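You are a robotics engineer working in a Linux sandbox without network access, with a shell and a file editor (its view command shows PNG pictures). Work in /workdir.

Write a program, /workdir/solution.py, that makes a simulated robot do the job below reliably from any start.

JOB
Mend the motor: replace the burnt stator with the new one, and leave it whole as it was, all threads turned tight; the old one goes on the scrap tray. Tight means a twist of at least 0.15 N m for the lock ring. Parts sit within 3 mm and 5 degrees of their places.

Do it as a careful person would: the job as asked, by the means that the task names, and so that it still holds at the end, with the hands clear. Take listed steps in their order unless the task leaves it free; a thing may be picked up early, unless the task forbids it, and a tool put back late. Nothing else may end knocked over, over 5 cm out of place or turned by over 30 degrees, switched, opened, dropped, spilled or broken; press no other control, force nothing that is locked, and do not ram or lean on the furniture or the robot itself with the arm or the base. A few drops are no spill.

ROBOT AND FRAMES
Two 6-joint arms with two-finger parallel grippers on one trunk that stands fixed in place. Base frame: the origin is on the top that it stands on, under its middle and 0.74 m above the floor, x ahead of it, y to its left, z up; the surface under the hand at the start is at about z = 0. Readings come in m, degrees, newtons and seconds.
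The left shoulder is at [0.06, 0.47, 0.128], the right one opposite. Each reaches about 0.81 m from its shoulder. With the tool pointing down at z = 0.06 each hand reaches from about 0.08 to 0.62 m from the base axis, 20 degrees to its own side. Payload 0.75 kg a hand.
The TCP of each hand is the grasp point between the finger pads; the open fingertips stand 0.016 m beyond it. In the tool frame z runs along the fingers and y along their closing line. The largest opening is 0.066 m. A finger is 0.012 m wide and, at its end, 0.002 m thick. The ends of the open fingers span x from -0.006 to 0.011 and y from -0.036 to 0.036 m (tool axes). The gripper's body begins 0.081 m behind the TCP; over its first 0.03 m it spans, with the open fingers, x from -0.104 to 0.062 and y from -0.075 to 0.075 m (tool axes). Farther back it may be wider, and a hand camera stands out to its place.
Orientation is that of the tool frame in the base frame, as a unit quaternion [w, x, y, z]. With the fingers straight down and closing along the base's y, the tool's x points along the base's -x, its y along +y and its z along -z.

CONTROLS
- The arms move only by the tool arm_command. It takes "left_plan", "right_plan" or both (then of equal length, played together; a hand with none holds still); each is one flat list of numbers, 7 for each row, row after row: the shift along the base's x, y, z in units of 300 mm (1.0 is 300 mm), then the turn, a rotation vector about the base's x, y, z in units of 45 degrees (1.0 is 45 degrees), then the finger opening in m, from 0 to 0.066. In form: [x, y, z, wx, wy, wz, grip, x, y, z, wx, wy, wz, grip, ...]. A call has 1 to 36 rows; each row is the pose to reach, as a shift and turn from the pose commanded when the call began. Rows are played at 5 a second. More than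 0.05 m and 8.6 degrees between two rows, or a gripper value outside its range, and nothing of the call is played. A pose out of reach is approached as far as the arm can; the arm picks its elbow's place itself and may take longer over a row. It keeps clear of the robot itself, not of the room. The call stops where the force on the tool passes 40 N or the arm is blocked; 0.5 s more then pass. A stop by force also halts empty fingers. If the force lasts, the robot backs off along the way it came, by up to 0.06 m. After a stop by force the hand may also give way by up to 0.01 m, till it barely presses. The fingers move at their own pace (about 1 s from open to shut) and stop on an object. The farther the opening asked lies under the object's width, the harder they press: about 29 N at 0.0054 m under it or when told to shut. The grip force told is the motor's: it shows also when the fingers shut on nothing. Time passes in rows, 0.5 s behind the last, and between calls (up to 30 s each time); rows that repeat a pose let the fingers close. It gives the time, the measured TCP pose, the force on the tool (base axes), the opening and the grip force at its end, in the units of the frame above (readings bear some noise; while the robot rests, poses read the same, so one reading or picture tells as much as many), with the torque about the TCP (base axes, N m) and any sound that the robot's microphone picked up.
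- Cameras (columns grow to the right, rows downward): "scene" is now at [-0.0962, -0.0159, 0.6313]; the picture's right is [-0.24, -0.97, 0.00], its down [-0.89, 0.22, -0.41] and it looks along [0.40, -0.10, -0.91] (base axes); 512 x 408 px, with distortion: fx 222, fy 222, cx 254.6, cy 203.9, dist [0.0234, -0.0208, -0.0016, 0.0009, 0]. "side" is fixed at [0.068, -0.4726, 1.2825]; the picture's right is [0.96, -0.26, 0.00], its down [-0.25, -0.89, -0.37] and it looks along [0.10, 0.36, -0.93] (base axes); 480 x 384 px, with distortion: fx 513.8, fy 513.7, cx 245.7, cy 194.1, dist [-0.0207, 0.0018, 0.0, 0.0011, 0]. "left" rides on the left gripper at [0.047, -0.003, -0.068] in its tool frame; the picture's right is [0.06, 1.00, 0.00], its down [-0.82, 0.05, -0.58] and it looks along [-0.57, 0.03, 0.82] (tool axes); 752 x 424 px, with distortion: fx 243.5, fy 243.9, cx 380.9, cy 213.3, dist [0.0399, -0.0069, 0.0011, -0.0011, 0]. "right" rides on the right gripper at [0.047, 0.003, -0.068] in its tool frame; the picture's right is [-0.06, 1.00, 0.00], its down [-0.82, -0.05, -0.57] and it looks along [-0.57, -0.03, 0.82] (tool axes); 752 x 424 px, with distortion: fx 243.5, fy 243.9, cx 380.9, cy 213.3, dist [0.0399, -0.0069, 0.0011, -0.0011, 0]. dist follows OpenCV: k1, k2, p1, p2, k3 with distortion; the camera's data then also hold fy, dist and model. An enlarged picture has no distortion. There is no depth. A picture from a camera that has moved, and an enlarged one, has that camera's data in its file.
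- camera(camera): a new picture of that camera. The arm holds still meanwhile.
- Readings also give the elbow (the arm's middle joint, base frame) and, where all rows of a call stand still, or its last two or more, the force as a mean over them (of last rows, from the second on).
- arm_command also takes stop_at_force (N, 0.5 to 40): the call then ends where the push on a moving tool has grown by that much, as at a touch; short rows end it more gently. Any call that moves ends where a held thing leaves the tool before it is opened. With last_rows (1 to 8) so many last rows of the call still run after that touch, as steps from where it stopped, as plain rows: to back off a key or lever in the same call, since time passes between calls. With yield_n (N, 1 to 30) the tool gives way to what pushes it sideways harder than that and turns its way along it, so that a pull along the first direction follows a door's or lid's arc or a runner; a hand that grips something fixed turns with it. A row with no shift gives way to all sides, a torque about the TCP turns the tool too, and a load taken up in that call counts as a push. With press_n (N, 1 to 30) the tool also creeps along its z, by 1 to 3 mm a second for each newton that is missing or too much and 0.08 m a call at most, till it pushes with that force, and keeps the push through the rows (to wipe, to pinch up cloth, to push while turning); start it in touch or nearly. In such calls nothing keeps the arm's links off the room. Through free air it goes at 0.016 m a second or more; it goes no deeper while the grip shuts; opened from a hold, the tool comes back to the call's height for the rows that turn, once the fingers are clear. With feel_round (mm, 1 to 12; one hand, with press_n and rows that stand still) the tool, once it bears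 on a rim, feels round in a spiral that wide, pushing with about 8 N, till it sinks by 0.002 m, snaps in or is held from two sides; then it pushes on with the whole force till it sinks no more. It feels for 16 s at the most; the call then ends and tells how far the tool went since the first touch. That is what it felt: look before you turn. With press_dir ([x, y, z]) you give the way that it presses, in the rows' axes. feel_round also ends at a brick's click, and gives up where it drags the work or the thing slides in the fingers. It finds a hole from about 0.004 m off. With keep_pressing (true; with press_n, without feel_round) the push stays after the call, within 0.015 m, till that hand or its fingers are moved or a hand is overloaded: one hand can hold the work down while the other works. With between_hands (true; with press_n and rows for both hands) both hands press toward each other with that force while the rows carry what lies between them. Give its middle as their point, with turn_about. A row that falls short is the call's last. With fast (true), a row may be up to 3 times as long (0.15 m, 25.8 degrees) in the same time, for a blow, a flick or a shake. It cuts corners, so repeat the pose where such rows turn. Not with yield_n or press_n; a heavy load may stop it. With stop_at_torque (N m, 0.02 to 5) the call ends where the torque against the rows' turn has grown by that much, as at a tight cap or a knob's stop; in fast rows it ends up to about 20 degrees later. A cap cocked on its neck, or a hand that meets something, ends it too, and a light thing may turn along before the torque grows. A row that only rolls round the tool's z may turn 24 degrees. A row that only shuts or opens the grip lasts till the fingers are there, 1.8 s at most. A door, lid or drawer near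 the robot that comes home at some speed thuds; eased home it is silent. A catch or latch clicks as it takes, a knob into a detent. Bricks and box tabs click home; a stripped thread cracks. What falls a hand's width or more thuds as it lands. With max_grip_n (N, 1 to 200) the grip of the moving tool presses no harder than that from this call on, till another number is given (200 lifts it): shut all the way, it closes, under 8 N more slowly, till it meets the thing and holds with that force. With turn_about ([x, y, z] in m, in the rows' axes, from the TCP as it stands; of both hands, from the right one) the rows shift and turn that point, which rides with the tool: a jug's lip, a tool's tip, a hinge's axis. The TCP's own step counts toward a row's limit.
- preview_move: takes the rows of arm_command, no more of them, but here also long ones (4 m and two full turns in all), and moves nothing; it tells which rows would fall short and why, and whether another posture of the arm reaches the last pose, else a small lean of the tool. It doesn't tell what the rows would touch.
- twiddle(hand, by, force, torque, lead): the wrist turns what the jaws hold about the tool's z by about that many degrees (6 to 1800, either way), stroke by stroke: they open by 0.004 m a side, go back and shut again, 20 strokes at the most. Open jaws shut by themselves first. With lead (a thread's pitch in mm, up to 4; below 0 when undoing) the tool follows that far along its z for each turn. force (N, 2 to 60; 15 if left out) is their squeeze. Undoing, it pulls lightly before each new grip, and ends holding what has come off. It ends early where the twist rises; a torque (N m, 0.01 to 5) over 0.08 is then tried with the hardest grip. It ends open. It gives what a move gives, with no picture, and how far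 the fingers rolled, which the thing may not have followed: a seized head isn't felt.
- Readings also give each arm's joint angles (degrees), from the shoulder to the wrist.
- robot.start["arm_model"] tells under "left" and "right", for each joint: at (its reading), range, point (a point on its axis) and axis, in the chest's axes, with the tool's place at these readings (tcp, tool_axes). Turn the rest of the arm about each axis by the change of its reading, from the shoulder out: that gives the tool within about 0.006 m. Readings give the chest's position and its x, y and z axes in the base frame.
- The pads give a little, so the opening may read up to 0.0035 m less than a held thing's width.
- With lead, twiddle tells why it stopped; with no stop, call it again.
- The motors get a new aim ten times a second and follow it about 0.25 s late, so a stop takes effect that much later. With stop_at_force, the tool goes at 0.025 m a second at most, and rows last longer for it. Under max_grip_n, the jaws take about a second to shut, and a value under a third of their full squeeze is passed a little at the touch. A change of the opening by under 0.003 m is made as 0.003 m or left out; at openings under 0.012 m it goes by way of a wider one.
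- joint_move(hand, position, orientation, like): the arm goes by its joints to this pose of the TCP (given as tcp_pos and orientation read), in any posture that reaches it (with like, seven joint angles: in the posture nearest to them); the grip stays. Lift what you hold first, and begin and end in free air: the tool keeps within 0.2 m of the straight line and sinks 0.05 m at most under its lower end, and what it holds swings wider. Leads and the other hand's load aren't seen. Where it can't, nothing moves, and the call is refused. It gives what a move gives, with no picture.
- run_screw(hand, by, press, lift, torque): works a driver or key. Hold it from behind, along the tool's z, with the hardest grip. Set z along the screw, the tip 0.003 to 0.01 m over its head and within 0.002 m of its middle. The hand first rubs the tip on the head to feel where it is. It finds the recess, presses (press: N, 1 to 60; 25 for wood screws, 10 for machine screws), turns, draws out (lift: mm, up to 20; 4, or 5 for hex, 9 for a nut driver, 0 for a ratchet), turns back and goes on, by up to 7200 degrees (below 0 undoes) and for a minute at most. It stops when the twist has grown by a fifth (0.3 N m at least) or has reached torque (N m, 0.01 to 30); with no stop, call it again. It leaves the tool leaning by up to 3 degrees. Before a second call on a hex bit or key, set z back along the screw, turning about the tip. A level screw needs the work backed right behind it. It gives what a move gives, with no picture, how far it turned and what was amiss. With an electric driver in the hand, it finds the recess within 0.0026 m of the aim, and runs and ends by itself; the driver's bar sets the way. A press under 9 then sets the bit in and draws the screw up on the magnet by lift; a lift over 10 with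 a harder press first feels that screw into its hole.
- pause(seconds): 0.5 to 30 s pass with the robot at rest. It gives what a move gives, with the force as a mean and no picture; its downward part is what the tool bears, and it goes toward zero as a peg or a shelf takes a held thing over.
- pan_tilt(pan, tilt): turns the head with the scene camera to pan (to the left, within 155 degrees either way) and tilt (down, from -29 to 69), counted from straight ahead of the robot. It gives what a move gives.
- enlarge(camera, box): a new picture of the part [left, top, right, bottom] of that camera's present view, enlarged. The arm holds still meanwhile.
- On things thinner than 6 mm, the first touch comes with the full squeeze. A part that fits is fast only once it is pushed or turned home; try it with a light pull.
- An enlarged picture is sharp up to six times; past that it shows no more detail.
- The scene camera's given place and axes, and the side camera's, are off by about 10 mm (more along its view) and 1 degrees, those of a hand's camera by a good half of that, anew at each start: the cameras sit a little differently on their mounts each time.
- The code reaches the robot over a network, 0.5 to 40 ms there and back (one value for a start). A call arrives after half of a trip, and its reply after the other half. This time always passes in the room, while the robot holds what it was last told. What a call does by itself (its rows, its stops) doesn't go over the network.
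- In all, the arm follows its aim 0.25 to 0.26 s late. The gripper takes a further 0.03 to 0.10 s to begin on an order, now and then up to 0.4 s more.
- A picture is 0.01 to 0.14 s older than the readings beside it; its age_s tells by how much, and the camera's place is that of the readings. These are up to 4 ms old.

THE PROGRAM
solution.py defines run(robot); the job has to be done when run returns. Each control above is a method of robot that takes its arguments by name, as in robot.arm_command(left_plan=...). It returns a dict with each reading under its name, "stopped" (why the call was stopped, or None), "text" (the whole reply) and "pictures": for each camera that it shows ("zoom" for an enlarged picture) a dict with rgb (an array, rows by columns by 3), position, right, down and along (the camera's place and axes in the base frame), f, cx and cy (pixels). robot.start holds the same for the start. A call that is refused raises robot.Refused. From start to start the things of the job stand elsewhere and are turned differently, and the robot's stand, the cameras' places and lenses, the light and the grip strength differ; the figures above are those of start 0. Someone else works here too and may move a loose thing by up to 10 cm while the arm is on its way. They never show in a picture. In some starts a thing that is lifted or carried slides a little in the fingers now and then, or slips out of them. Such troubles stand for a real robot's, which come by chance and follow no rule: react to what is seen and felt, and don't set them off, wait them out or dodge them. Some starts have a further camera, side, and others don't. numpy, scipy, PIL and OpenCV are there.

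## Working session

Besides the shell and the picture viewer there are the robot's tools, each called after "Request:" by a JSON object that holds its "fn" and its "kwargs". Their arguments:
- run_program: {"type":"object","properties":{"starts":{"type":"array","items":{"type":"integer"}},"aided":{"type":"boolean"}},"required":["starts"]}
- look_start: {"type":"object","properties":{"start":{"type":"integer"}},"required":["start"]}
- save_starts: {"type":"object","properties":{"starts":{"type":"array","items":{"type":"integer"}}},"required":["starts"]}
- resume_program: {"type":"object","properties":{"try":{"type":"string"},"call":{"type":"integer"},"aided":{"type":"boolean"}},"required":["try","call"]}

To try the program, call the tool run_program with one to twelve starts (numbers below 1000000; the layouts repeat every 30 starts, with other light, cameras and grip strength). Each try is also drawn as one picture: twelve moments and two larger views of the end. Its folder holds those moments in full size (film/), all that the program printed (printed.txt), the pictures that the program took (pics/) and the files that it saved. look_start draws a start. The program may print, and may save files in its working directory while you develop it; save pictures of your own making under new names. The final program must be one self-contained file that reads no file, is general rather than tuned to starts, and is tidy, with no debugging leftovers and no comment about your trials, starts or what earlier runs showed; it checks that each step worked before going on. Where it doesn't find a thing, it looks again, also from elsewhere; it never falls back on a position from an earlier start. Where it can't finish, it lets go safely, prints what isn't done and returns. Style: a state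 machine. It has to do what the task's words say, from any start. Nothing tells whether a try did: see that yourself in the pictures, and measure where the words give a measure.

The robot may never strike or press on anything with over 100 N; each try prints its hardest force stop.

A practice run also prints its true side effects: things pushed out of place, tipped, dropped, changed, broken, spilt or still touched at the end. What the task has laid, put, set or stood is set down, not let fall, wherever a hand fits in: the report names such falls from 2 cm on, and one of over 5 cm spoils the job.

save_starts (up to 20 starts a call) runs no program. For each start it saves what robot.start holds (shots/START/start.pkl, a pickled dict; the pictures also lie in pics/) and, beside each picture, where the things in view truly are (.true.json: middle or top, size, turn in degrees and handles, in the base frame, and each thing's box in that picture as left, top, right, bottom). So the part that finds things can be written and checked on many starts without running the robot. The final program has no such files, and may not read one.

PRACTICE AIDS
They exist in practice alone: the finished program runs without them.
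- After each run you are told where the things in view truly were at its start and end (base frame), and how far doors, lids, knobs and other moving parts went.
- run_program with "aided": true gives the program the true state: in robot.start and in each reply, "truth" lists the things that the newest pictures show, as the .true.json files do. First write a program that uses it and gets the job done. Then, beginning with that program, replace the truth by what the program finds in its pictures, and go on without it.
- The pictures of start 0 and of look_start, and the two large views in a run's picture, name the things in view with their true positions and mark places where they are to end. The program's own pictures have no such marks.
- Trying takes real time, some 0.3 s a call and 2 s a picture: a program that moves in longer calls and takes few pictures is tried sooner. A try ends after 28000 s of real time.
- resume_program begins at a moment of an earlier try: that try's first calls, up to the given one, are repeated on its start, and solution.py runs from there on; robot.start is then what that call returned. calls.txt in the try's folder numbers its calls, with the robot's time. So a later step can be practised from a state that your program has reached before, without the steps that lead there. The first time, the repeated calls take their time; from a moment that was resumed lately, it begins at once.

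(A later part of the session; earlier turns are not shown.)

```bash
cd /workdir && ls && wc -l src/*.py devhelp.py e.py && cat build.sh && cat src/a_geom.py src/b_view.py
```

```text
__pycache__
build.sh
devhelp.py
dv.py
e.py
geo19.pkl
keep.pkl
lib0.py
montage.py
old
pics
play010.pkl
runs
shots
solution.py
src
start0
t_fing.py
t_geo.py
t_geo2.py
t_geo3.py
t_geo4.py
t_keep.py
t_kin.py
t_scene.py
t_servo.py
t_servo2.py
t_servo3.py
t_top.py
v
   63 src/a_geom.py
   66 src/b_view.py
  233 src/c_fit.py
   56 src/d_fingers.py
   51 src/e_kin.py
  211 src/f_arm.py
  221 src/g_things.py
   83 devhelp.py
   23 e.py
 1007 total
#!/bin/bash
cd /workdir; cat src/*.py "$@" > solution.py; python3 -m py_compile solution.py
import cv2
import numpy as np
from scipy import ndimage
from scipy.spatial.transform import Rotation

MM = 0.001
EX, EY, EZ = np.eye(3)


# ---------------------------------------------------------------- geometry

def rot(vector):
    return Rotation.from_rotvec(vector).as_matrix()


def rotvec(matrix):
    return Rotation.from_matrix(matrix[:3, :3]).as_rotvec()


def frame(rotation=None, origin=(0, 0, 0)):
    T = np.eye(4)
    if rotation is not None:
        T[:3, :3] = rotation
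    T[:3, 3] = origin
    return T


def shift(x, y, z):
    return frame(None, (x, y, z))


def turn(axis, degrees):
    return frame(rot(np.asarray(axis, float) * np.radians(degrees)))


def inv(T):
    return frame(T[:3, :3].T, -T[:3, :3].T @ T[:3, 3])


def apply(T, points):
    return np.asarray(points, float) @ T[:3, :3].T + T[:3, 3]


def unit(v):
    return v / (np.linalg.norm(v, axis=-1, keepdims=True) + 1e-12)


def heading(v):
    return np.degrees(np.arctan2(v[1], v[0]))


def toward(degrees):
    return np.array([np.cos(np.radians(degrees)), np.sin(np.radians(degrees)), 0.0])


def wrap(degrees, period=360.0):
    return (degrees + period / 2) % period - period / 2


def lean(T):
    """Angle between a frame's z axis and the vertical, in degrees."""
    return np.degrees(np.arccos(np.clip(T[2, 2], -1, 1)))


# ---------------------------------------------------------------- pictures

class View:
    """A picture with its lens, its camera's nominal place, and colour maps."""

    def __init__(self, picture):
        self.rgb = np.asarray(picture["rgb"], np.float32)[..., :3]
        self.height, self.width = self.rgb.shape[:2]
        self.focal = np.array([picture["f"], picture.get("fy", picture["f"])], float)
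        self.centre = np.array([picture["cx"], picture["cy"]], float)
        self.dist = np.array(picture.get("dist", np.zeros(5)), float)
        axes = np.array([picture["right"], picture["down"], picture["along"]], float).T
        u, _, vt = np.linalg.svd(axes)
        self.pose = frame(u @ vt, picture["position"])
        self.maps = {}

    def project(self, points):
        """Pixels of points given in the camera's frame."""
        points = np.asarray(points, float)
        depth = np.maximum(points[..., 2], 1e-3)
        x, y = np.clip(points[..., 0] / depth, -2.2, 2.2), np.clip(points[..., 1] / depth, -2.2, 2.2)
        k1, k2, p1, p2, k3 = self.dist
        r2 = x * x + y * y
        s2 = np.minimum(r2, 3.5)
        gain = 1 + s2 * (k1 + s2 * (k2 + s2 * k3))
        xd = x * gain + 2 * p1 * x * y + p2 * (r2 + 2 * x * x)
        yd = y * gain + p1 * (r2 + 2 * y * y) + 2 * p2 * x * y
        return np.stack([xd, yd], -1) * self.focal + self.centre

    def rays(self, pixels):
        """Directions, in the camera's frame and of depth 1, through pixels."""
        pixels = np.asarray(pixels, float)
        ray = np.concatenate([(pixels - self.centre) / self.focal, np.ones(pixels.shape[:-1] + (1,))], -1)
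        for _ in range(6):
            ray[..., :2] += (pixels - self.project(ray)) / self.focal
        return ray

    def inside(self, pixels, margin=2.0):
        return ((pixels[..., 0] > margin) & (pixels[..., 0] < self.width - 1 - margin)
                & (pixels[..., 1] > margin) & (pixels[..., 1] < self.height - 1 - margin))

    def map(self, name):
        """How strongly each pixel has a colour, roughly independent of brightness."""
        if name not in self.maps:
            r, g, b = np.moveaxis(cv2.GaussianBlur(self.rgb, (0, 0), 0.7), -1, 0)
            level = (r + g + b) / 3 + 25
            self.maps[name] = {
                "any": lambda: 2 * np.sqrt(np.stack([r, g, b], -1) / 255 + 0.02),
                "yellow": lambda: (np.minimum(r, 1.3 * g) - b) / level,
                "blue": lambda: (b - r) / level - 0.5 * np.sqrt(level / 255),
                "teal": lambda: (np.minimum(g, 1.25 * b) - r) / level,
                "green": lambda: (g - r) / level,
                "orange": lambda: np.minimum(r - g, 1.5 * (g - b)) / level,
                "coil": lambda: (np.minimum(np.maximum(r, g), 1.5 * g) - b) / level,
                "red": lambda: (r - 1.5 * g) / level,
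                "dark": lambda: -np.sqrt(np.maximum(np.maximum(r, g), b) / 255) * 1.5,
                "light": lambda: np.sqrt(np.minimum(np.minimum(r, g), b) / 255) * 1.5,
            }[name]().astype(np.float32)
        return self.maps[name]

    def sample(self, image, pixels):
        flat = np.asarray(pixels, np.float32).reshape(-1, pixels.shape[-2], 2)
        out = cv2.remap(image, flat[..., 0], flat[..., 1], cv2.INTER_LINEAR, borderMode=cv2.BORDER_REPLICATE)
        return out.reshape(pixels.shape[:-1] + image.shape[2:])
```

```bash
cd /workdir && cat src/c_fit.py src/d_fingers.py src/e_kin.py
```

```text
# ---------------------------------------------------------------- fitting a model's edges to pictures

class Edges:
    """Points on a model's edges: place, direction, the way to the inside, and the inside's colour.

    The colour "any" takes an edge of any colours; "wire" is the middle line of a wire of some radius.
    """

    def __init__(self, points=(), along=(), inward=(), colour="", name=""):
        self.points = np.asarray(points, float).reshape(-1, 3)
        self.along = np.broadcast_to(np.asarray(along, float).reshape(-1, 3), self.points.shape)
        self.inward = np.broadcast_to(np.asarray(inward, float).reshape(-1, 3), self.points.shape)
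        self.colour = np.full(len(self.points), colour, "U10")
        self.name = np.full(len(self.points), name, "U12")
        self.radius = np.zeros(len(self.points))

    def __len__(self):
        return len(self.points)

    def __add__(self, other):
        both = Edges()
        both.__dict__ = {k: np.concatenate([v, other.__dict__[k]]) for k, v in self.__dict__.items()}
        return both

    def __getitem__(self, keep):
        part = Edges()
        part.__dict__ = {k: v[keep] for k, v in self.__dict__.items()}
        return part

    def moved(self, T):
        new = self[:]
        new.points, new.along, new.inward = apply(T, self.points), self.along @ T[:3, :3].T, self.inward @ T[:3, :3].T
        return new

    def seen(self, view, T):
        """Pixels of the points and the picture's normals there, which point to the inside."""
        at = view.project(apply(T, self.points))
        tangent = unit(view.project(apply(T, self.points + 1e-4 * self.along)) - at)
        normal = tangent[:, ::-1] * (1, -1)
        side = ((view.project(apply(T, self.points + 1e-4 * self.inward)) - at) * normal).sum(1)
        return at, normal * np.where(side < 0, -1, 1)[:, None]


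def line(a, b, inward, colour, count=10, name=""):
    a, b = np.asarray(a, float), np.asarray(b, float)
    return Edges(a + (np.arange(count)[:, None] + 0.5) / count * (b - a), unit(b - a), inward, colour, name)


def circle(radius, z, colour, count=36, middle=(0, 0), name="", inward=None):
    angle = (np.arange(count) + 0.5) * 2 * np.pi / count
    out = np.stack([np.cos(angle), np.sin(angle), 0 * angle], 1)
    return Edges(radius * out + (middle[0], middle[1], z), np.cross(EZ, out), -out if inward is None else inward,
                 colour, name)


def wire(edges, radius):
    edges.radius[:] = radius
    return edges


def outline(eye, radius, low, high, colour, count=36, middle=(0, 0), name="", bevel=0.0):
    """The silhouette of an upright cylinder as seen from the eye."""
    foot = np.array([middle[0], middle[1], 0.0])
    off = (eye - foot) * (1, 1, 0)
    edges = Edges()
    for z, sign in ((high, 1), (low, -1)):
        rim = circle(radius - bevel, z - sign * bevel, colour, count, middle, name)
        sight = unit(eye - rim.points)
        normal = unit(np.cross(rim.along, sight))
        normal *= np.sign((normal * (sign * EZ - rim.inward)).sum(1))[:, None]
        faces_eye = (-rim.inward * sight).sum(1) > 0
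        rim.points = rim.points + bevel * normal
        edges += rim[faces_eye != ((eye[2] - z) * sign > 0)]
    if np.linalg.norm(off) > 1.05 * radius:
        half = np.degrees(np.arccos(radius / np.linalg.norm(off)))
        for sign in (1, -1):
            out = toward(heading(off) + sign * half)
            steps = max(2, int(count * (high - low) / (8 * radius)))
            edges += line(foot + radius * out + (low + bevel) * EZ, foot + radius * out + (high - bevel) * EZ,
                          -out, colour, steps, name)
    return edges


def behind(eye, points, solids):
    """Which points are hidden from the eye. Solids: (x, y, radius, low, high) or (lowest corner, highest corner)."""
    hidden = np.zeros(len(points), bool)
    way = eye - points
    way[np.abs(way) < 1e-9] = 1e-9
    start = 0.0012 / np.linalg.norm(way, axis=1)
    for solid in solids:
        if len(solid) == 2:
            ends = (np.asarray(solid, float)[:, None] - points) / way
            enter, leave = ends.min(0).max(1), ends.max(0).min(1)
        else:
            x, y, radius, low, high = solid
            ends = (np.array([[low], [high]]) - points[:, 2]) / way[:, 2]
            off = points[:, :2] - (x, y)
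            a, b = (way[:, :2] ** 2).sum(1), (off * way[:, :2]).sum(1)
            root = np.sqrt(np.maximum(b * b - a * ((off ** 2).sum(1) - radius ** 2), 0))
            enter, leave = np.maximum(ends.min(0), (-b - root) / a), np.minimum(ends.max(0), (root - b) / a)
        hidden |= np.minimum(leave, 1) > np.maximum(enter, start) + 1e-6
    return hidden


def profile(view, image, at, normal, offsets):
    """The picture along each point's normal, smoothed a little along the edge."""
    spots, side = at[:, None] + offsets[..., None] * normal[:, None], normal[:, None, ::-1] * (1, -1)
    return sum(view.sample(image, spots + k * side) for k in (-1.5, 0, 1.5)) / 3


def edge_response(view, colour, at, normal, offsets):
    """How much the picture, at offsets along each point's normal, looks like an edge with that colour inside."""
    image = view.map(colour.lstrip("-"))
    change = profile(view, image, at, normal, offsets + 1) - profile(view, image, at, normal, offsets - 1)
    return np.linalg.norm(change, axis=2) if colour == "any" else -change if colour[0] == "-" else change


def find_edges(view, edges, T, reach):
    """For each point: the pixel where the nearest clear edge was found, the normal, and how clear it is."""
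    at, normal = edges.seen(view, T)
    offsets = np.arange(-np.ceil(reach), np.ceil(reach) + 0.1, 0.5)
    response, wires = np.zeros((len(edges), len(offsets))), edges.colour == "wire"
    for colour in np.unique(edges.colour[~wires]):
        these = edges.colour == colour
        response[these] = edge_response(view, colour, at[these], normal[these], offsets)
    if wires.any():
        half = np.maximum(edges.radius * view.focal[0] / apply(T, edges.points)[:, 2], 1.3)[wires, None]
        sides = [edge_response(view, "any", at[wires], normal[wires], offsets + k * half) for k in (-1, 1)]
        response[wires] = np.sqrt(sides[0] * sides[1])
    peak = (response[:, 1:-1] >= response[:, :-2]) & (response[:, 1:-1] > response[:, 2:])
    merit = np.sqrt(np.maximum(response[:, 1:-1], 0)) * peak * np.exp(-0.5 * (offsets[1:-1] / reach) ** 2)
    best = merit.argmax(1) + 1
    clear = np.clip((response[np.arange(len(edges)), best] - 0.03) / 0.07, 0, 1) * (merit.max(1) > 0)
    at = at + offsets[best, None] * normal
    return at + (edge_middle(view, at, normal) * ~wires)[:, None] * normal, normal, clear


def edge_middle(view, at, normal):
    """How far along the normal the raw colour is half way from one side's to the other's."""
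    steps = np.arange(-3, 3.1, 0.5)
    colours = profile(view, view.rgb, at, normal, steps)
    change = colours[:, -3:].mean(1) - colours[:, :3].mean(1)
    slope = np.maximum(((colours[:, 2:] - colours[:, :-2]) * change[:, None]).sum(2), 0) ** 2 + 1e-6
    return (slope * steps[1:-1]).sum(1) / slope.sum(1)


def nudge(T, step):
    return T @ frame(rot(step[3:]), step[:3])


def in_sight(view, edges, T, covered):
    points = apply(T, edges.points)
    pixels = view.project(points)
    keep = view.inside(pixels, 4) & (points[:, 2] > 0.02)
    return edges[keep & ~covered(points) if covered else keep]


class Fit:
    """A model's pose in the camera's frame, with its covariance and the share of its edges that agree."""

    def __init__(self, pose, covariance, names, agree):
        self.pose, self.covariance, self.names, self.agree = pose, covariance, names, agree

    def share(self, *names):
        these = np.isin(self.names, names) if names else np.ones(len(self.names), bool)
        return float(self.agree[these].mean()) if these.sum() >= 6 else 0.0

    def doubt(self, point=(0, 0, 0)):
        """Standard deviation, in the worst direction, of where a point of the model is."""
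        J = np.hstack([np.eye(3), np.cross(point, np.eye(3))])
        return float(np.sqrt(np.linalg.eigvalsh(J @ self.covariance @ J.T)[-1]))


def refine(views, model, guess, slack, reaches, covered=None, prior=None):
    """Moves a model (a function of the eye's place) from a guess onto its edges in views from one camera place.

    slack: how far the prior pose may be off along and about the model's axes (m, degrees).
    reaches: how far to search in each round, as an angle in thousandths of a radian.
    """
    prior, T = guess if prior is None else prior, guess
    stiffness = 1 / np.concatenate([slack[:3], np.radians(slack[3:])]) ** 2
    normal_matrix, names, agree = np.diag(stiffness), np.zeros(0, "U12"), np.zeros(0)
    for reach in reaches:
        edges, found = model(inv(T)[:3, 3]), []
        for view in views:
            part = in_sight(view, edges, T, covered)
            if len(part):
                pixels = float(np.clip(reach * 0.001 * view.focal[0], 2.5, 60))
                found.append((view, part, pixels) + find_edges(view, part, T, pixels))
        if not found:
            break

        def misses(pose):
            return np.concatenate([((view.project(apply(pose, part.points)) - at) * normal).sum(1)
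                                   for view, part, _, at, normal, _ in found])

        clear = np.concatenate([item[5] for item in found])
        limit = np.concatenate([np.full(len(item[1]), item[2]) for item in found])
        for narrowing in (1.0, 0.7, 0.5, 0.35):
            miss = misses(T)
            J = np.stack([(misses(nudge(T, 1e-5 * e)) - miss) / 1e-5 for e in np.eye(6)], 1)
            weight = clear / (1 + (miss / np.maximum(0.5 * limit * narrowing, 0.7)) ** 2) ** 2
            away = inv(prior) @ T
            normal_matrix = J.T @ (J * weight[:, None]) + np.diag(stiffness)
            pull = J.T @ (weight * miss) + stiffness * np.concatenate([away[:3, 3], rotvec(away)])
            T = nudge(T, -np.linalg.solve(normal_matrix, pull))
        names = np.concatenate([item[1].name for item in found])
        agree = (clear > 0.3) & (np.abs(misses(T)) < 1.5)
    return Fit(T, np.linalg.inv(normal_matrix), names, agree)


def best_shift(view, model, T, span, covered=None):
    """Slides a model across the picture by up to span (an angle in radians); gives the best pose and its score."""
    edges = in_sight(view, model(inv(T)[:3, 3]), T, covered)
    if len(edges) < 8:
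        return T, 0.0
    at, normal = edges.seen(view, T)
    size = span * view.focal[0]
    shrink = max(1.0, size / 30)
    grid = np.stack(np.meshgrid(*[np.arange(-size, size + 1, shrink)] * 2), -1).reshape(-1, 2)
    score = np.zeros(len(grid))
    for colour in np.unique(edges.colour):
        if colour in ("any", "wire"):
            continue
        these = edges.colour == colour
        image = cv2.GaussianBlur(view.map(colour.lstrip("-")), (0, 0), shrink) * (-1 if colour[0] == "-" else 1)
        spots, across = at[these] + grid[:, None], 2 * shrink * normal[these]
        score += np.clip(view.sample(image, spots + across) - view.sample(image, spots - across), -0.1, 0.3).sum(1)
    middle = apply(T, edges.points).mean(0)
    target = view.rays(view.project(middle) + grid[score.argmax()]) * middle[2]
    return shift(*(target - middle)) @ T, float(score.max() / len(edges))


# ---------------------------------------------------------------- the fingers (tool frame)

TIP = np.array([0.0025, 0.0, 0.016])
FINGER_BACK = np.array([0.171, 0.403, -0.899])
FINGER_FAR = np.array([-0.337, 0.093, -0.937])


def finger_corners(opening, side):
    flip = np.array([1, side, 1])
    inner = TIP + (0.005, side * opening / 2, 0)
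    return inner + (0, side * 0.0016, 0), inner, inner - 0.01 * EX, FINGER_BACK * flip, FINGER_FAR * flip


def finger_edges(opening):
    edges = Edges()
    for side in (-1, 1):
        outer, inner, far, back, down = finger_corners(opening, side)
        edges += line(outer + 0.001 * back, outer + 0.016 * back, -side * EY, "dark", 14, "finger")
        edges += line(inner, far, side * EY, "dark", 14, "finger")
        edges += line(far + 0.001 * down, far + 0.03 * down, side * EY, "dark", 14, "finger")
    return edges


def finger_cover(tool_in_camera, opening):
    """A test of which points (camera frame) lie behind the fingers."""
    scale, size = 400, 1600
    canvas = np.zeros((size, size), np.uint8)

    def spots(points):
        return np.round(points[..., :2] / np.maximum(points[..., 2:], 1e-3) * scale + size / 2)

    for side in (-1, 1):
        outer, inner, far, back, down = finger_corners(opening - 0.0008, side)
        outer, inner, bulge = outer + 0.0005 * EZ, inner + 0.0005 * EZ, outer + 0.036 * back + 0.002 * EX
        corners = apply(tool_in_camera, [inner, outer, bulge, bulge + side * 0.2 * EY,
                                         far + 0.08 * down + side * 0.3 * EY, far + 0.08 * down, far])
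        cv2.fillPoly(canvas, [spots(corners).astype(np.int32)], 1)

    def covered(points):
        index = np.clip(spots(points), 0, size - 1).astype(int)
        return canvas[index[..., 1], index[..., 0]] > 0

    return covered


def find_fingers(views, guess, opening):
    """The tool's frame in its camera's frame."""
    def model(eye):
        return finger_edges(opening)

    tries = [best_shift(views[0], model, shift(0, 0, depth * MM) @ guess, 0.2) for depth in range(-21, 22, 7)]
    fits = [refine(views, model, pose, [0.02] * 3 + [0.4] * 3, [25, 12, 6, 4], prior=guess)
            for pose, _ in sorted(tries, key=lambda t: -t[1])[:3]]
    return max(fits, key=Fit.share)


# ---------------------------------------------------------------- an arm's kinematics

WRIST = np.array([0.0, 0.0, -0.2])


class Chain:
    """The six turning joints of an arm, in the base frame; angles in radians."""

    JOINTS = [0, 1, 3, 4, 5, 6]

    def __init__(self, model, chest):
        def rows(key):
            return np.array(model[key], float)[self.JOINTS]

        self.home, self.range = np.radians(rows("at")), np.radians(rows("range"))
        self.points, self.axes = apply(chest, rows("point")), unit(rows("axis")) @ chest[:3, :3].T
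        u, _, vt = np.linalg.svd(np.array(model["tool_axes"], float).T)
        self.tool = chest @ frame(u @ vt, model["tcp"])
        self.shoulder = self.points[1]

    def forward(self, joints):
        """The tool's pose, and its shift and turn for a unit turn of each joint."""
        T, points, axes = np.eye(4), np.zeros((6, 3)), np.zeros((6, 3))
        for i, R in enumerate(rot(self.axes * (joints - self.home)[:, None])):
            points[i], axes[i] = apply(T, self.points[i]), T[:3, :3] @ self.axes[i]
            T = T @ frame(R, self.points[i] - R @ self.points[i])
        T = T @ self.tool
        return T, np.vstack([np.cross(axes, T[:3, 3] - points).T, axes.T])

    def pose(self, joints):
        return self.forward(joints)[0]

    def solve(self, target, joints):
        """Joint angles near the given ones for a pose, and by how far (m) they miss it."""
        joints, scale = np.array(joints, float), np.array([1, 1, 1, 0.2, 0.2, 0.2])
        for _ in range(60):
            T, J = self.forward(joints)
            miss = difference(target, T) * scale
            if np.linalg.norm(miss) < 1e-6:
                break
            J = J * scale[:, None]
            step = np.linalg.solve(J.T @ J + (1e-6 + 0.02 * miss @ miss) * np.eye(6), J.T @ miss)
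            joints = np.clip(joints + step / max(1, np.abs(step).max() / 0.4), *self.range.T)
        return joints, float(np.linalg.norm(miss))


def difference(a, b):
    """Shift and turn, in the base frame's axes, that take pose b to pose a."""
    return np.concatenate([a[:3, 3] - b[:3, 3], rotvec(a[:3, :3] @ b[:3, :3].T)])
```

```bash
cd /workdir && cat src/f_arm.py
```

```text
# ---------------------------------------------------------------- an arm with its hand and camera

OPEN = 0.066
DOWN = frame(np.diag([-1.0, 1.0, -1.0]))
SLACK = np.radians([0.27, 0.47, 0.37, 0.13, 0.09, 0.16])    # how far a joint's aim leads before it moves


class Trouble(Exception):
    """A step didn't work; the message tells what was seen or felt."""


def hand_pose(place, yaw, tilt=0.0):
    """Fingertips' middle at a place, the camera looking toward yaw, the fingers leaning that way by tilt."""
    return shift(*place) @ turn(EZ, yaw) @ turn(EY, -tilt) @ DOWN @ shift(*-TIP)


def yaw_of(tool):
    return heading(tool[:3, 1]) - 90


def raised(T, height):
    return shift(0, 0, height) @ T


class Arm:
    """Keeps an estimate of where the hand truly is, and moves it through the joints' friction."""

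    def __init__(self, robot, name):
        start = robot.start
        self.robot, self.name = robot, name
        self.chain = Chain(start["arm_model"][name], frame(np.array(start["chest axes"]).T, start["chest position"]))
        self.offsets, self.bias, self.anchored = np.zeros(6), np.eye(4), False
        self.read(start)
        self.aim, self.before, self.slack, self.grip = self.joints, self.joints, np.zeros(6), OPEN
        self.tool_in_camera = inv(View(start["pictures"][name]).pose) @ self.chain.pose(self.joints)
        self.held, self.hold = None, np.eye(4)

    def call(self, control, **arguments):
        try:
            return self.read(getattr(self.robot, control)(**arguments))
        except self.robot.Refused as refusal:
            raise Trouble(f"{control} was refused: {refusal}") from refusal

    def read(self, reply):
        w, x, y, z = reply[self.name + "_orientation"]
        told = frame(Rotation.from_quat([x, y, z, w]).as_matrix(), reply[self.name + "_tcp_pos"])
        joints = np.radians(reply[self.name + "_joint angles"])[Chain.JOINTS]
        T, J = self.chain.forward(joints)
        weight = np.array([5, 5, 5, 0.5, 0.5, 0.5])
        self.joints = joints + np.linalg.lstsq(np.vstack([J * weight[:, None], np.eye(6)]),
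                                               np.r_[difference(told, T) * weight, np.zeros(6)], rcond=None)[0]
        self.opening = reply[self.name + "_grip_width"]
        self.force = np.array(reply[self.name + "_ft_force"])
        self.torque = np.array(reply[self.name + "_torque"])
        self.reply = reply
        return reply

    def pose(self, joints=None):
        return self.bias @ self.chain.pose((self.joints if joints is None else joints) + self.offsets)

    def tip(self):
        return apply(self.pose(), TIP)

    def camera(self):
        return self.pose() @ inv(self.tool_in_camera)

    def bearing(self, tool):
        return heading(apply(tool, WRIST) - self.chain.shoulder)

    def roll(self, tool):
        """The hand's yaw, counted from the way that the arm points."""
        return wrap(yaw_of(tool) - self.bearing(tool))

    def reach(self, tool):
        """How far (m) a pose is within the arm's reach; below zero if it is beyond."""
        wrist = apply(tool, WRIST) - self.chain.shoulder
        flat = np.hypot(*wrist[:2])
        return min(0.585 - np.linalg.norm(wrist), flat - 0.22, flat * np.radians(75 - abs(heading(wrist))),
                   0.002 * (168 - abs(self.roll(tool))))

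    def anchor(self, true_pose):
        """Takes a measured pose of the tool as the truth, and explains what it can by offsets of the joints."""
        spread = np.radians([1.0, 1.0, 1.0, 2.0, 2.0, 4.0])
        noise = np.r_[0.008, 0.008, 0.003, np.radians([0.2, 0.2, 1.0])]
        for _ in range(3):
            T, J = self.chain.forward(self.joints + self.offsets)
            A = np.vstack([J / noise[:, None], np.diag(1 / spread)])
            self.offsets = self.offsets + np.linalg.lstsq(
                A, np.r_[difference(true_pose, T) / noise, -self.offsets / spread], rcond=None)[0]
        self.bias, self.anchored = true_pose @ inv(self.chain.pose(self.joints + self.offsets)), True

    def solve(self, poses):
        """Joint angles for poses that follow one another."""
        way = [self.joints + self.offsets]
        for pose in poses:
            way.append(self.chain.solve(inv(self.bias) @ pose, way[-1])[0])
        return [joints - self.offsets for joints in way[1:]]

    def between(self, start, end, shares):
        """Poses on the way from one to another, with the wrist rolling the way round that its range allows."""
        yaws = [self.bearing(T) + self.roll(T) for T in (start, end)]
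        leans = [rotvec(turn(EZ, -yaw) @ T @ inv(DOWN)) for yaw, T in zip(yaws, (start, end))]
        return [shift(*((1 - s) * start[:3, 3] + s * end[:3, 3])) @ turn(EZ, (1 - s) * yaws[0] + s * yaws[1])
                @ frame(rot((1 - s) * leans[0] + s * leans[1])) @ DOWN for s in shares]

    def line(self, start, end, step=0.03):
        angle = abs(self.roll(end) - self.roll(start)) + abs(self.bearing(end) - self.bearing(start))
        angle = max(angle, np.degrees(np.linalg.norm(difference(end, start)[3:])))
        count = int(np.ceil(max(np.linalg.norm(end[:3, 3] - start[:3, 3]) / step, angle / 7, 1e-3)))
        return self.between(start, end, np.arange(1, count + 1) / count)

    def play(self, way, onward=False, expect=None, **options):
        """Sends joint angles as rows, each led by what is left of the joint's dead band. Returns why it stopped.

        The rows start from where the joints are, or onward from where they were last sent, as in contact.
        """
        if not onward:
            stuck = np.clip(1 - np.sign(self.slack) * (self.joints - self.before) / np.radians(0.15), 0, 1)
            self.slack = np.clip(self.slack + stuck * (self.aim - self.joints), -SLACK, SLACK)
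            self.aim = self.before = self.joints
        origin, lead, rows = self.chain.pose(self.aim), np.zeros(6), []
        for joints in way:
            step = joints - self.aim
            wanted = np.clip(step / np.radians(0.06), -1, 1) * SLACK
            taken = np.where((wanted - self.slack) * step > 0, wanted - self.slack, 0) * (abs(step) > np.radians(0.02))
            self.aim, self.slack, lead = joints, self.slack + taken, lead + taken
            move = difference(self.chain.pose(joints + lead), origin)
            rows += [*(move[:3] / 0.3), *(np.degrees(move[3:]) / 45), self.grip]
        reply = self.call("arm_command", **{self.name + "_plan": [float(x) for x in rows]}, **options)
        stop = reply["stopped"] or next((key for key in reply if "out of reach" in key), None)
        if stop:
            self.aim, self.slack = self.joints, np.zeros(6)
            if not (expect and expect in stop):
                raise Trouble(f"the {self.name} arm was stopped: {stop}")
        return stop

    def follow(self, poses, onward=False, **options):
        """Goes through poses and comes to rest; any stop is trouble."""
        way = self.solve(poses)
        way += way[-1:]
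        for rows in np.array_split(way, int(np.ceil(len(way) / 30))):
            if self.play(rows, onward, **options):
                return True
            onward = True
        return False

    def move(self, target, step=0.03, **options):
        self.follow(self.line(self.pose(), target, step), **options)

    def miss(self, target, point=TIP):
        now = self.pose()
        return np.r_[apply(target, point) - apply(now, point), difference(target, now)[3:]]

    def jacobian(self, point):
        T, J = self.chain.forward(self.joints + self.offsets)
        J[:3] += np.cross(J[3:].T, T[:3, :3] @ point).T
        return J

    def settle(self, target, point=TIP, within=0.0007, degrees=0.8, height=0.0012, tries=6):
        """Brings a point that rides with the tool to its target; the wrist trims what the big joints can't."""
        weight = 1 / np.r_[within, within, height, [np.radians(degrees)] * 3]
        for _ in range(tries):
            miss = self.miss(target, point) * weight
            if max(np.linalg.norm(part) for part in np.split(miss, [2, 3])) < 1:
                return True
            J = self.jacobian(point)
            A, choices = J * weight[:, None], []
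            for still in range(8):
                free = np.array([not still & 1, not still & 2, not still & 4, True, True, True])
                step = np.zeros(6)
                step[free] = np.linalg.solve(A[:, free].T @ A[:, free] + 2e3 * np.eye(free.sum()), A[:, free].T @ miss)
                choices.append((np.sum((A @ step - miss) ** 2) + 0.25 * free.sum(), step))
            step = min(choices, key=lambda choice: choice[0])[1]
            size = max(np.linalg.norm(J[:3] @ step) / 0.025, np.linalg.norm(J[3:] @ step) / np.radians(5), 1)
            self.play([self.joints + step / size] * 3)
        return False

    def steer(self, target, point, drop):
        """One short step: the arm sinks by drop while the wrist brings a point over its target."""
        step = self.solve([raised(self.pose(), -drop)])[0] - self.joints
        weight = 1 / np.r_[0.0003, 0.0003, np.radians(1)]
        A = self.jacobian(point)[[0, 1, 5], 3:] * weight[:, None]
        step[3:] += 0.7 * np.linalg.solve(A.T @ A + 2e3 * np.eye(3), A.T @ (self.miss(target, point)[[0, 1, 5]] * weight))
        self.play([self.joints + step] * 2)

    def relax(self):
        """Takes back what the arm was sent beyond where it has got to, so that it stops pushing."""
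        self.play([(self.aim + self.joints) / 2] + [self.joints] * 2, onward=True)

    def set_grip(self, opening, **options):
        self.grip = opening
        self.play([self.aim] * 2, onward=True, **options)

    def look(self, box=None):
        if box is None:
            return View(self.robot.camera(camera=self.name)["pictures"][self.name])
        return View(self.robot.enlarge(camera=self.name, box=[int(b) for b in box])["pictures"]["zoom"])

    def cover(self):
        return finger_cover(self.tool_in_camera, self.opening)


def box_round(view, points, margin=1.15):
    """The box of the picture's shape that holds these points (camera frame), for enlarging up to six times."""
    pixels, size = view.project(points), np.array([view.width, view.height], float)
    low, high = pixels.min(0), pixels.max(0)
    extent = size * np.clip(((high - low) * margin / size).max(), 1 / 6, 1)
    corner = np.clip((low + high - extent) / 2, 0, size - extent)
    return np.round(np.r_[corner, corner + extent])
```

```bash
cd /workdir && cat src/g_things.py
```

```text
# ---------------------------------------------------------------- the things, each in its own frame with z up

TUBE_TOP = 0.0873


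class Thing:
    """Something to be found in pictures and kept clear of."""

    name = ""
    period = 0              # degrees of turn after which its edges look the same; 0 if it is round
    mark = ("", 0.0, 0.0)   # colour, radius and height of the patch that it is searched by
    solids = ()             # what hides other things from a camera
    bulk = ()               # upright cylinders (x, y, radius, low, high) that the hands keep clear of

    def __init__(self):
        self.pose = None

    def edges(self, eye):
        raise NotImplementedError

    def model(self, eye):
        edges = self.edges(eye)
        return edges[~behind(eye, edges.points, self.solids)]

    def cloud(self):
        """Points on its underside."""
        return np.concatenate([circle(k * r, low, "", 6 + int(200 * k * r), (x, y)).points
                               for x, y, r, low, _ in self.bulk for k in (1.0, 0.6, 0.2)[:1 + 2 * (r > 0.05)]])

    def box(self):
        _, radius, height = self.mark
        return [(x, y, height + z) for x in (-radius, radius) for y in (-radius, radius) for z in (-radius, radius)]


def square(eye, half, low, high, colour, name):
    """The silhouette of a flat square box."""
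    edges = Edges()
    for k in range(4):
        out, across = toward(90 * k), 0.87 * half * toward(90 * k + 90)
        side_shows = eye @ out > half + 0.1 * eye[2] * (low > 0)
        middle = half * out + EZ * (low if side_shows else high)
        edges += line(middle - across, middle + across, EZ if side_shows else -out, colour, 20, name)
    return edges


CORNERS = 0.0723 * np.array([(1, 1), (-1, 1), (-1, -1), (1, -1)])


class Stand(Thing):
    name, period, mark = "thrust stand", 90, ("blue", 0.086, 0.01)
    solids = [(0, 0, 0.0235, 0.052, 0.054), (0, 0, 0.015, 0.055, 0.059), (0, 0, 0.0055, 0.059, 0.085)]
    bulk = [(0, 0, 0.095, 0, 0.016), (0, 0, 0.025, 0, TUBE_TOP), (0, 0, 0.065, 0, 0.05),
            *[(x, y, 0.02, 0, 0.025) for x, y in CORNERS]]

    def edges(self, eye):
        edges = square(eye, 0.086, 0.0035, 0.0115, "blue", "plate")
        for corner in CORNERS:
            edges += outline(eye, 0.008, 0.013, 0.0242, "yellow", 24, corner, "socket")
        edges += outline(eye, 0.0248, 0.051, 0.055, "-blue", 48, name="flange")
        return edges + circle(0.0029, 0.0863, "dark", 16, name="hole")


class ScrapTray(Thing):
    name, period, mark = "scrap tray", 90, ("red", 0.06, 0.014)
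    bulk = [(0, 0, 0.085, 0, 0.028)]
    floor = 0.004

    def edges(self, eye):
        return square(eye, 0.06, 0.0, 0.028, "red", "rim")


class Part(Thing):
    """A part of the motor. Its origin is the middle of its underside."""

    seat = 0.0              # height of its origin on the stand
    entry = TUBE_TOP        # the height from which down the stand guides it
    push = 12.0             # the force that takes it home (N)
    grip = (0.0, 0.0)       # height of the fingertips on it, and its width there
    sides = None            # the hand's yaws from which it is taken; None for any
    tilts = (0, 10, 15, 20)
    pattern = None          # repeat (degrees), radii and height of the orange pattern that tells its turn

    def __init__(self, mounted=True):
        super().__init__()
        self.mounted, self.home_yaw = mounted, 0.0


class Guard(Part):
    name, period, mark = "wire guard", 90, ("yellow", 0.012, 0.137)
    seat, entry, push, grip, sides = 0.012, 0.0242, 25.0, (0.128, 0.024), (45, 135, 225, 315)
    solids = [(0, 0, 0.016, 0.12, 0.124), (0, 0, 0.011, 0.126, 0.144)]
    bulk = [(0, 0, 0.104, 0.075, 0.123), (0, 0, 0.016, 0.119, 0.146), *[(x, y, 0.003, 0, 0.1) for x, y in CORNERS]]

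    def edges(self, eye):
        edges = outline(eye, 0.012, 0.1248, 0.1453, "yellow", 48, name="knob", bevel=0.001)
        for radius, z in ((0.1021, 0.0769), (0.1021, 0.0989), (0.07, 0.121), (0.04, 0.121)):
            edges += wire(circle(radius, z, "wire", 48, name="cage"), 0.0013)
        for k in range(8):
            out, across = toward(45 * k), toward(45 * k + 90)
            edges += wire(line(0.02 * out + 0.121 * EZ, 0.08 * out + 0.121 * EZ, across, "wire", 10, "cage"), 0.0013)
            if k % 2:
                edges += wire(line(0.1022 * out + 0.006 * EZ, 0.1022 * out + 0.07 * EZ, across, "wire", 20, "leg"),
                              0.0025)
        return edges

    def box(self):
        return [(x, y, z) for x, y in CORNERS for z in (0, 0.146)]


class Rotor(Part):
    name, mark = "rotor", ("teal", 0.0188, 0.018)
    seat, push, grip, sides, tilts = 0.06, 25.0, (0.0445, 0.018), (90, 270), (0, -8, 8)
    pattern = (180, np.linspace(0.025, 0.08, 12), 0.039)
    solids = [(0, 0, 0.0175, 0.001, 0.028), (0, 0, 0.008, 0.03, 0.052), ((-0.085, -0.007, 0.036), (0.085, 0.007, 0.042))]
    bulk = [(0, 0, 0.019, 0, 0.054), *[(x, 0, 0.011, 0.034, 0.044) for x in np.arange(-0.08, 0.081, 0.02)]]

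    def edges(self, eye):
        return (outline(eye, 0.0188, 0.0, 0.0292, "teal", 64, name="bell", bevel=0.001)
                + outline(eye, 0.009, 0.043, 0.0534, "any", 32, name="nut", bevel=0.001))

    def box(self):
        return [(x, y, z) for x in (-0.02, 0.02) for y in (-0.02, 0.02) for z in (0, 0.055)]


class Ring(Part):
    name, mark = "lock ring", ("yellow", 0.012, 0.006)
    seat, push, grip, tilts = 0.0772, 8.0, (0.002, 0.024), (0,)
    solids = [(0, 0, 0.0108, 0.0005, 0.008)]
    bulk = [(0, 0, 0.012, 0, 0.009)]

    def edges(self, eye):
        return (outline(eye, 0.0119, 0.0, 0.0088, "yellow", 56, name="rim")
                + circle(0.0061, 0.0088, "any", 24, name="bore"))


class NewStator(Part):
    name, mark = "new stator", ("coil", 0.0153, 0.01)
    seat, grip = 0.0622, (0.005, 0.0305)
    pattern = (30, np.linspace(0.0095, 0.013, 5), 0.0135)
    solids = [(0, 0, 0.0135, 0.002, 0.0125)]
    bulk = [(0, 0, 0.016, 0, 0.015)]

    def edges(self, eye):
        return (outline(eye, 0.0153, 0.0017, 0.0133, "green", 72, name="teeth")
                + circle(0.00835, 0.015, "green", 36, name="hub") + circle(0.0063, 0.015, "any", 24, name="bore"))


class OldStator(NewStator):
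    name, mark, pattern = "burnt stator", ("dark", 0.0153, 0.008), None

    def edges(self, eye):
        return outline(eye, 0.0153, 0.0017, 0.0133, "dark", 72, name="teeth")


class SparesTray(Thing):
    name, bulk = "spares tray", [(0, 0, 0.078, 0, 0.013)]


# ---------------------------------------------------------------- finding things in pictures

def hidden_by(things, camera, covered=None):
    """A test of which points (camera frame) lie behind these things, or are covered otherwise."""
    def hidden(points):
        flat = points.reshape(-1, 3)
        out = np.zeros(len(flat), bool) if covered is None else covered(flat)
        for thing in things:
            T = inv(thing.pose) @ camera
            out = out | behind(T[:3, 3], apply(T, flat), thing.solids)
        return out.reshape(points.shape[:-1])

    return hidden


def sweep(view, camera, thing, centre, span, covered=None, count=4):
    """Places on the level of centre, within span of it, where a picture shows the thing's colour patch."""
    colour, radius, height = thing.mark
    step = np.clip(radius / 3, 0.004, 0.012)
    grid = np.stack(np.meshgrid(*[np.arange(-s, s + 1e-6, step) for s in span], [height], indexing="ij"), -1)[:, :, 0]
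    means = []
    for ring in (0.65, 1.65):
        points = apply(inv(camera), (centre + grid)[:, :, None] + circle(ring * radius, 0, "", 12).points)
        pixels = view.project(points)
        valid = view.inside(pixels) & (points[..., 2] > 0.02) & (True if covered is None else ~covered(points))
        means.append(((view.sample(view.map(colour), pixels) * valid).sum(2) / np.maximum(valid.sum(2), 1),
                      valid.mean(2)))
    score = (means[0][0] - means[1][0]) * np.minimum(1, 2 * np.minimum(means[0][1], means[1][1])) ** 2
    peaks = (score == ndimage.maximum_filter(score, int(2 * radius / step) + 1)) & (score > max(0.04, score.max() / 4))
    return (centre + grid[peaks] - height * EZ)[np.argsort(-score[peaks])[:count]]


def align(views, camera, thing, place, yaw, slack, covered=None):
    """The best fit of a thing that stands upright near a place; its turn is kept near yaw where it looks the same."""
    yaws = yaw + (np.arange(-thing.period / 2, thing.period / 2, 9) if thing.period else np.zeros(1))
    distance = np.linalg.norm(place - camera[:3, 3])
    reach = 1000 * np.clip(0.3 * thing.mark[1], 0.005, 0.009) / distance
    tries = []
    for y in yaws:
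        guess = inv(camera) @ shift(*place) @ turn(EZ, y)
        for scale in (0.94, 1.0, 1.06):
            scaled = shift(*((scale - 1) * apply(guess, thing.mark[2] * EZ))) @ guess
            pose, score = best_shift(views[-1], thing.model, scaled, 0.5 * thing.mark[1] / distance, covered)
            rough = refine(views[-1:], thing.model, pose, slack, [reach, reach / 2], covered, guess)
            tries.append((rough.share() + score, rough.pose, guess))
    return max((refine(views, thing.model, pose, slack, [reach, reach / 2, reach / 4, 4], covered, guess)
                for _, pose, guess in sorted(tries, key=lambda t: -t[0])[:3]), key=Fit.share)


def pattern_turn(view, thing, T, covered=None):
    """By how many degrees a part's orange pattern is turned from its x axis; None if it can't be made out."""
    period, radii, height = thing.pattern
    points = apply(T, [circle(radius, height, "", 360).points for radius in radii])
    pixels = view.project(points)
    valid = view.inside(pixels) & (True if covered is None else ~covered(points))
    orange = np.clip(view.sample(view.map("orange"), pixels), 0, 0.5) * valid
    folded = orange.reshape(-1, period).sum(0) / np.maximum(valid.reshape(-1, period).sum(0), len(radii) / 2)
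    if folded.max() - folded.min() < 0.08:
        return None
    weight = np.maximum(folded - (0.65 * folded.max() + 0.35 * folded.min()), 0)
    return np.angle((weight * np.exp(2j * np.pi * (np.arange(period) + 0.5) / period)).sum()) * period / (2 * np.pi)
```

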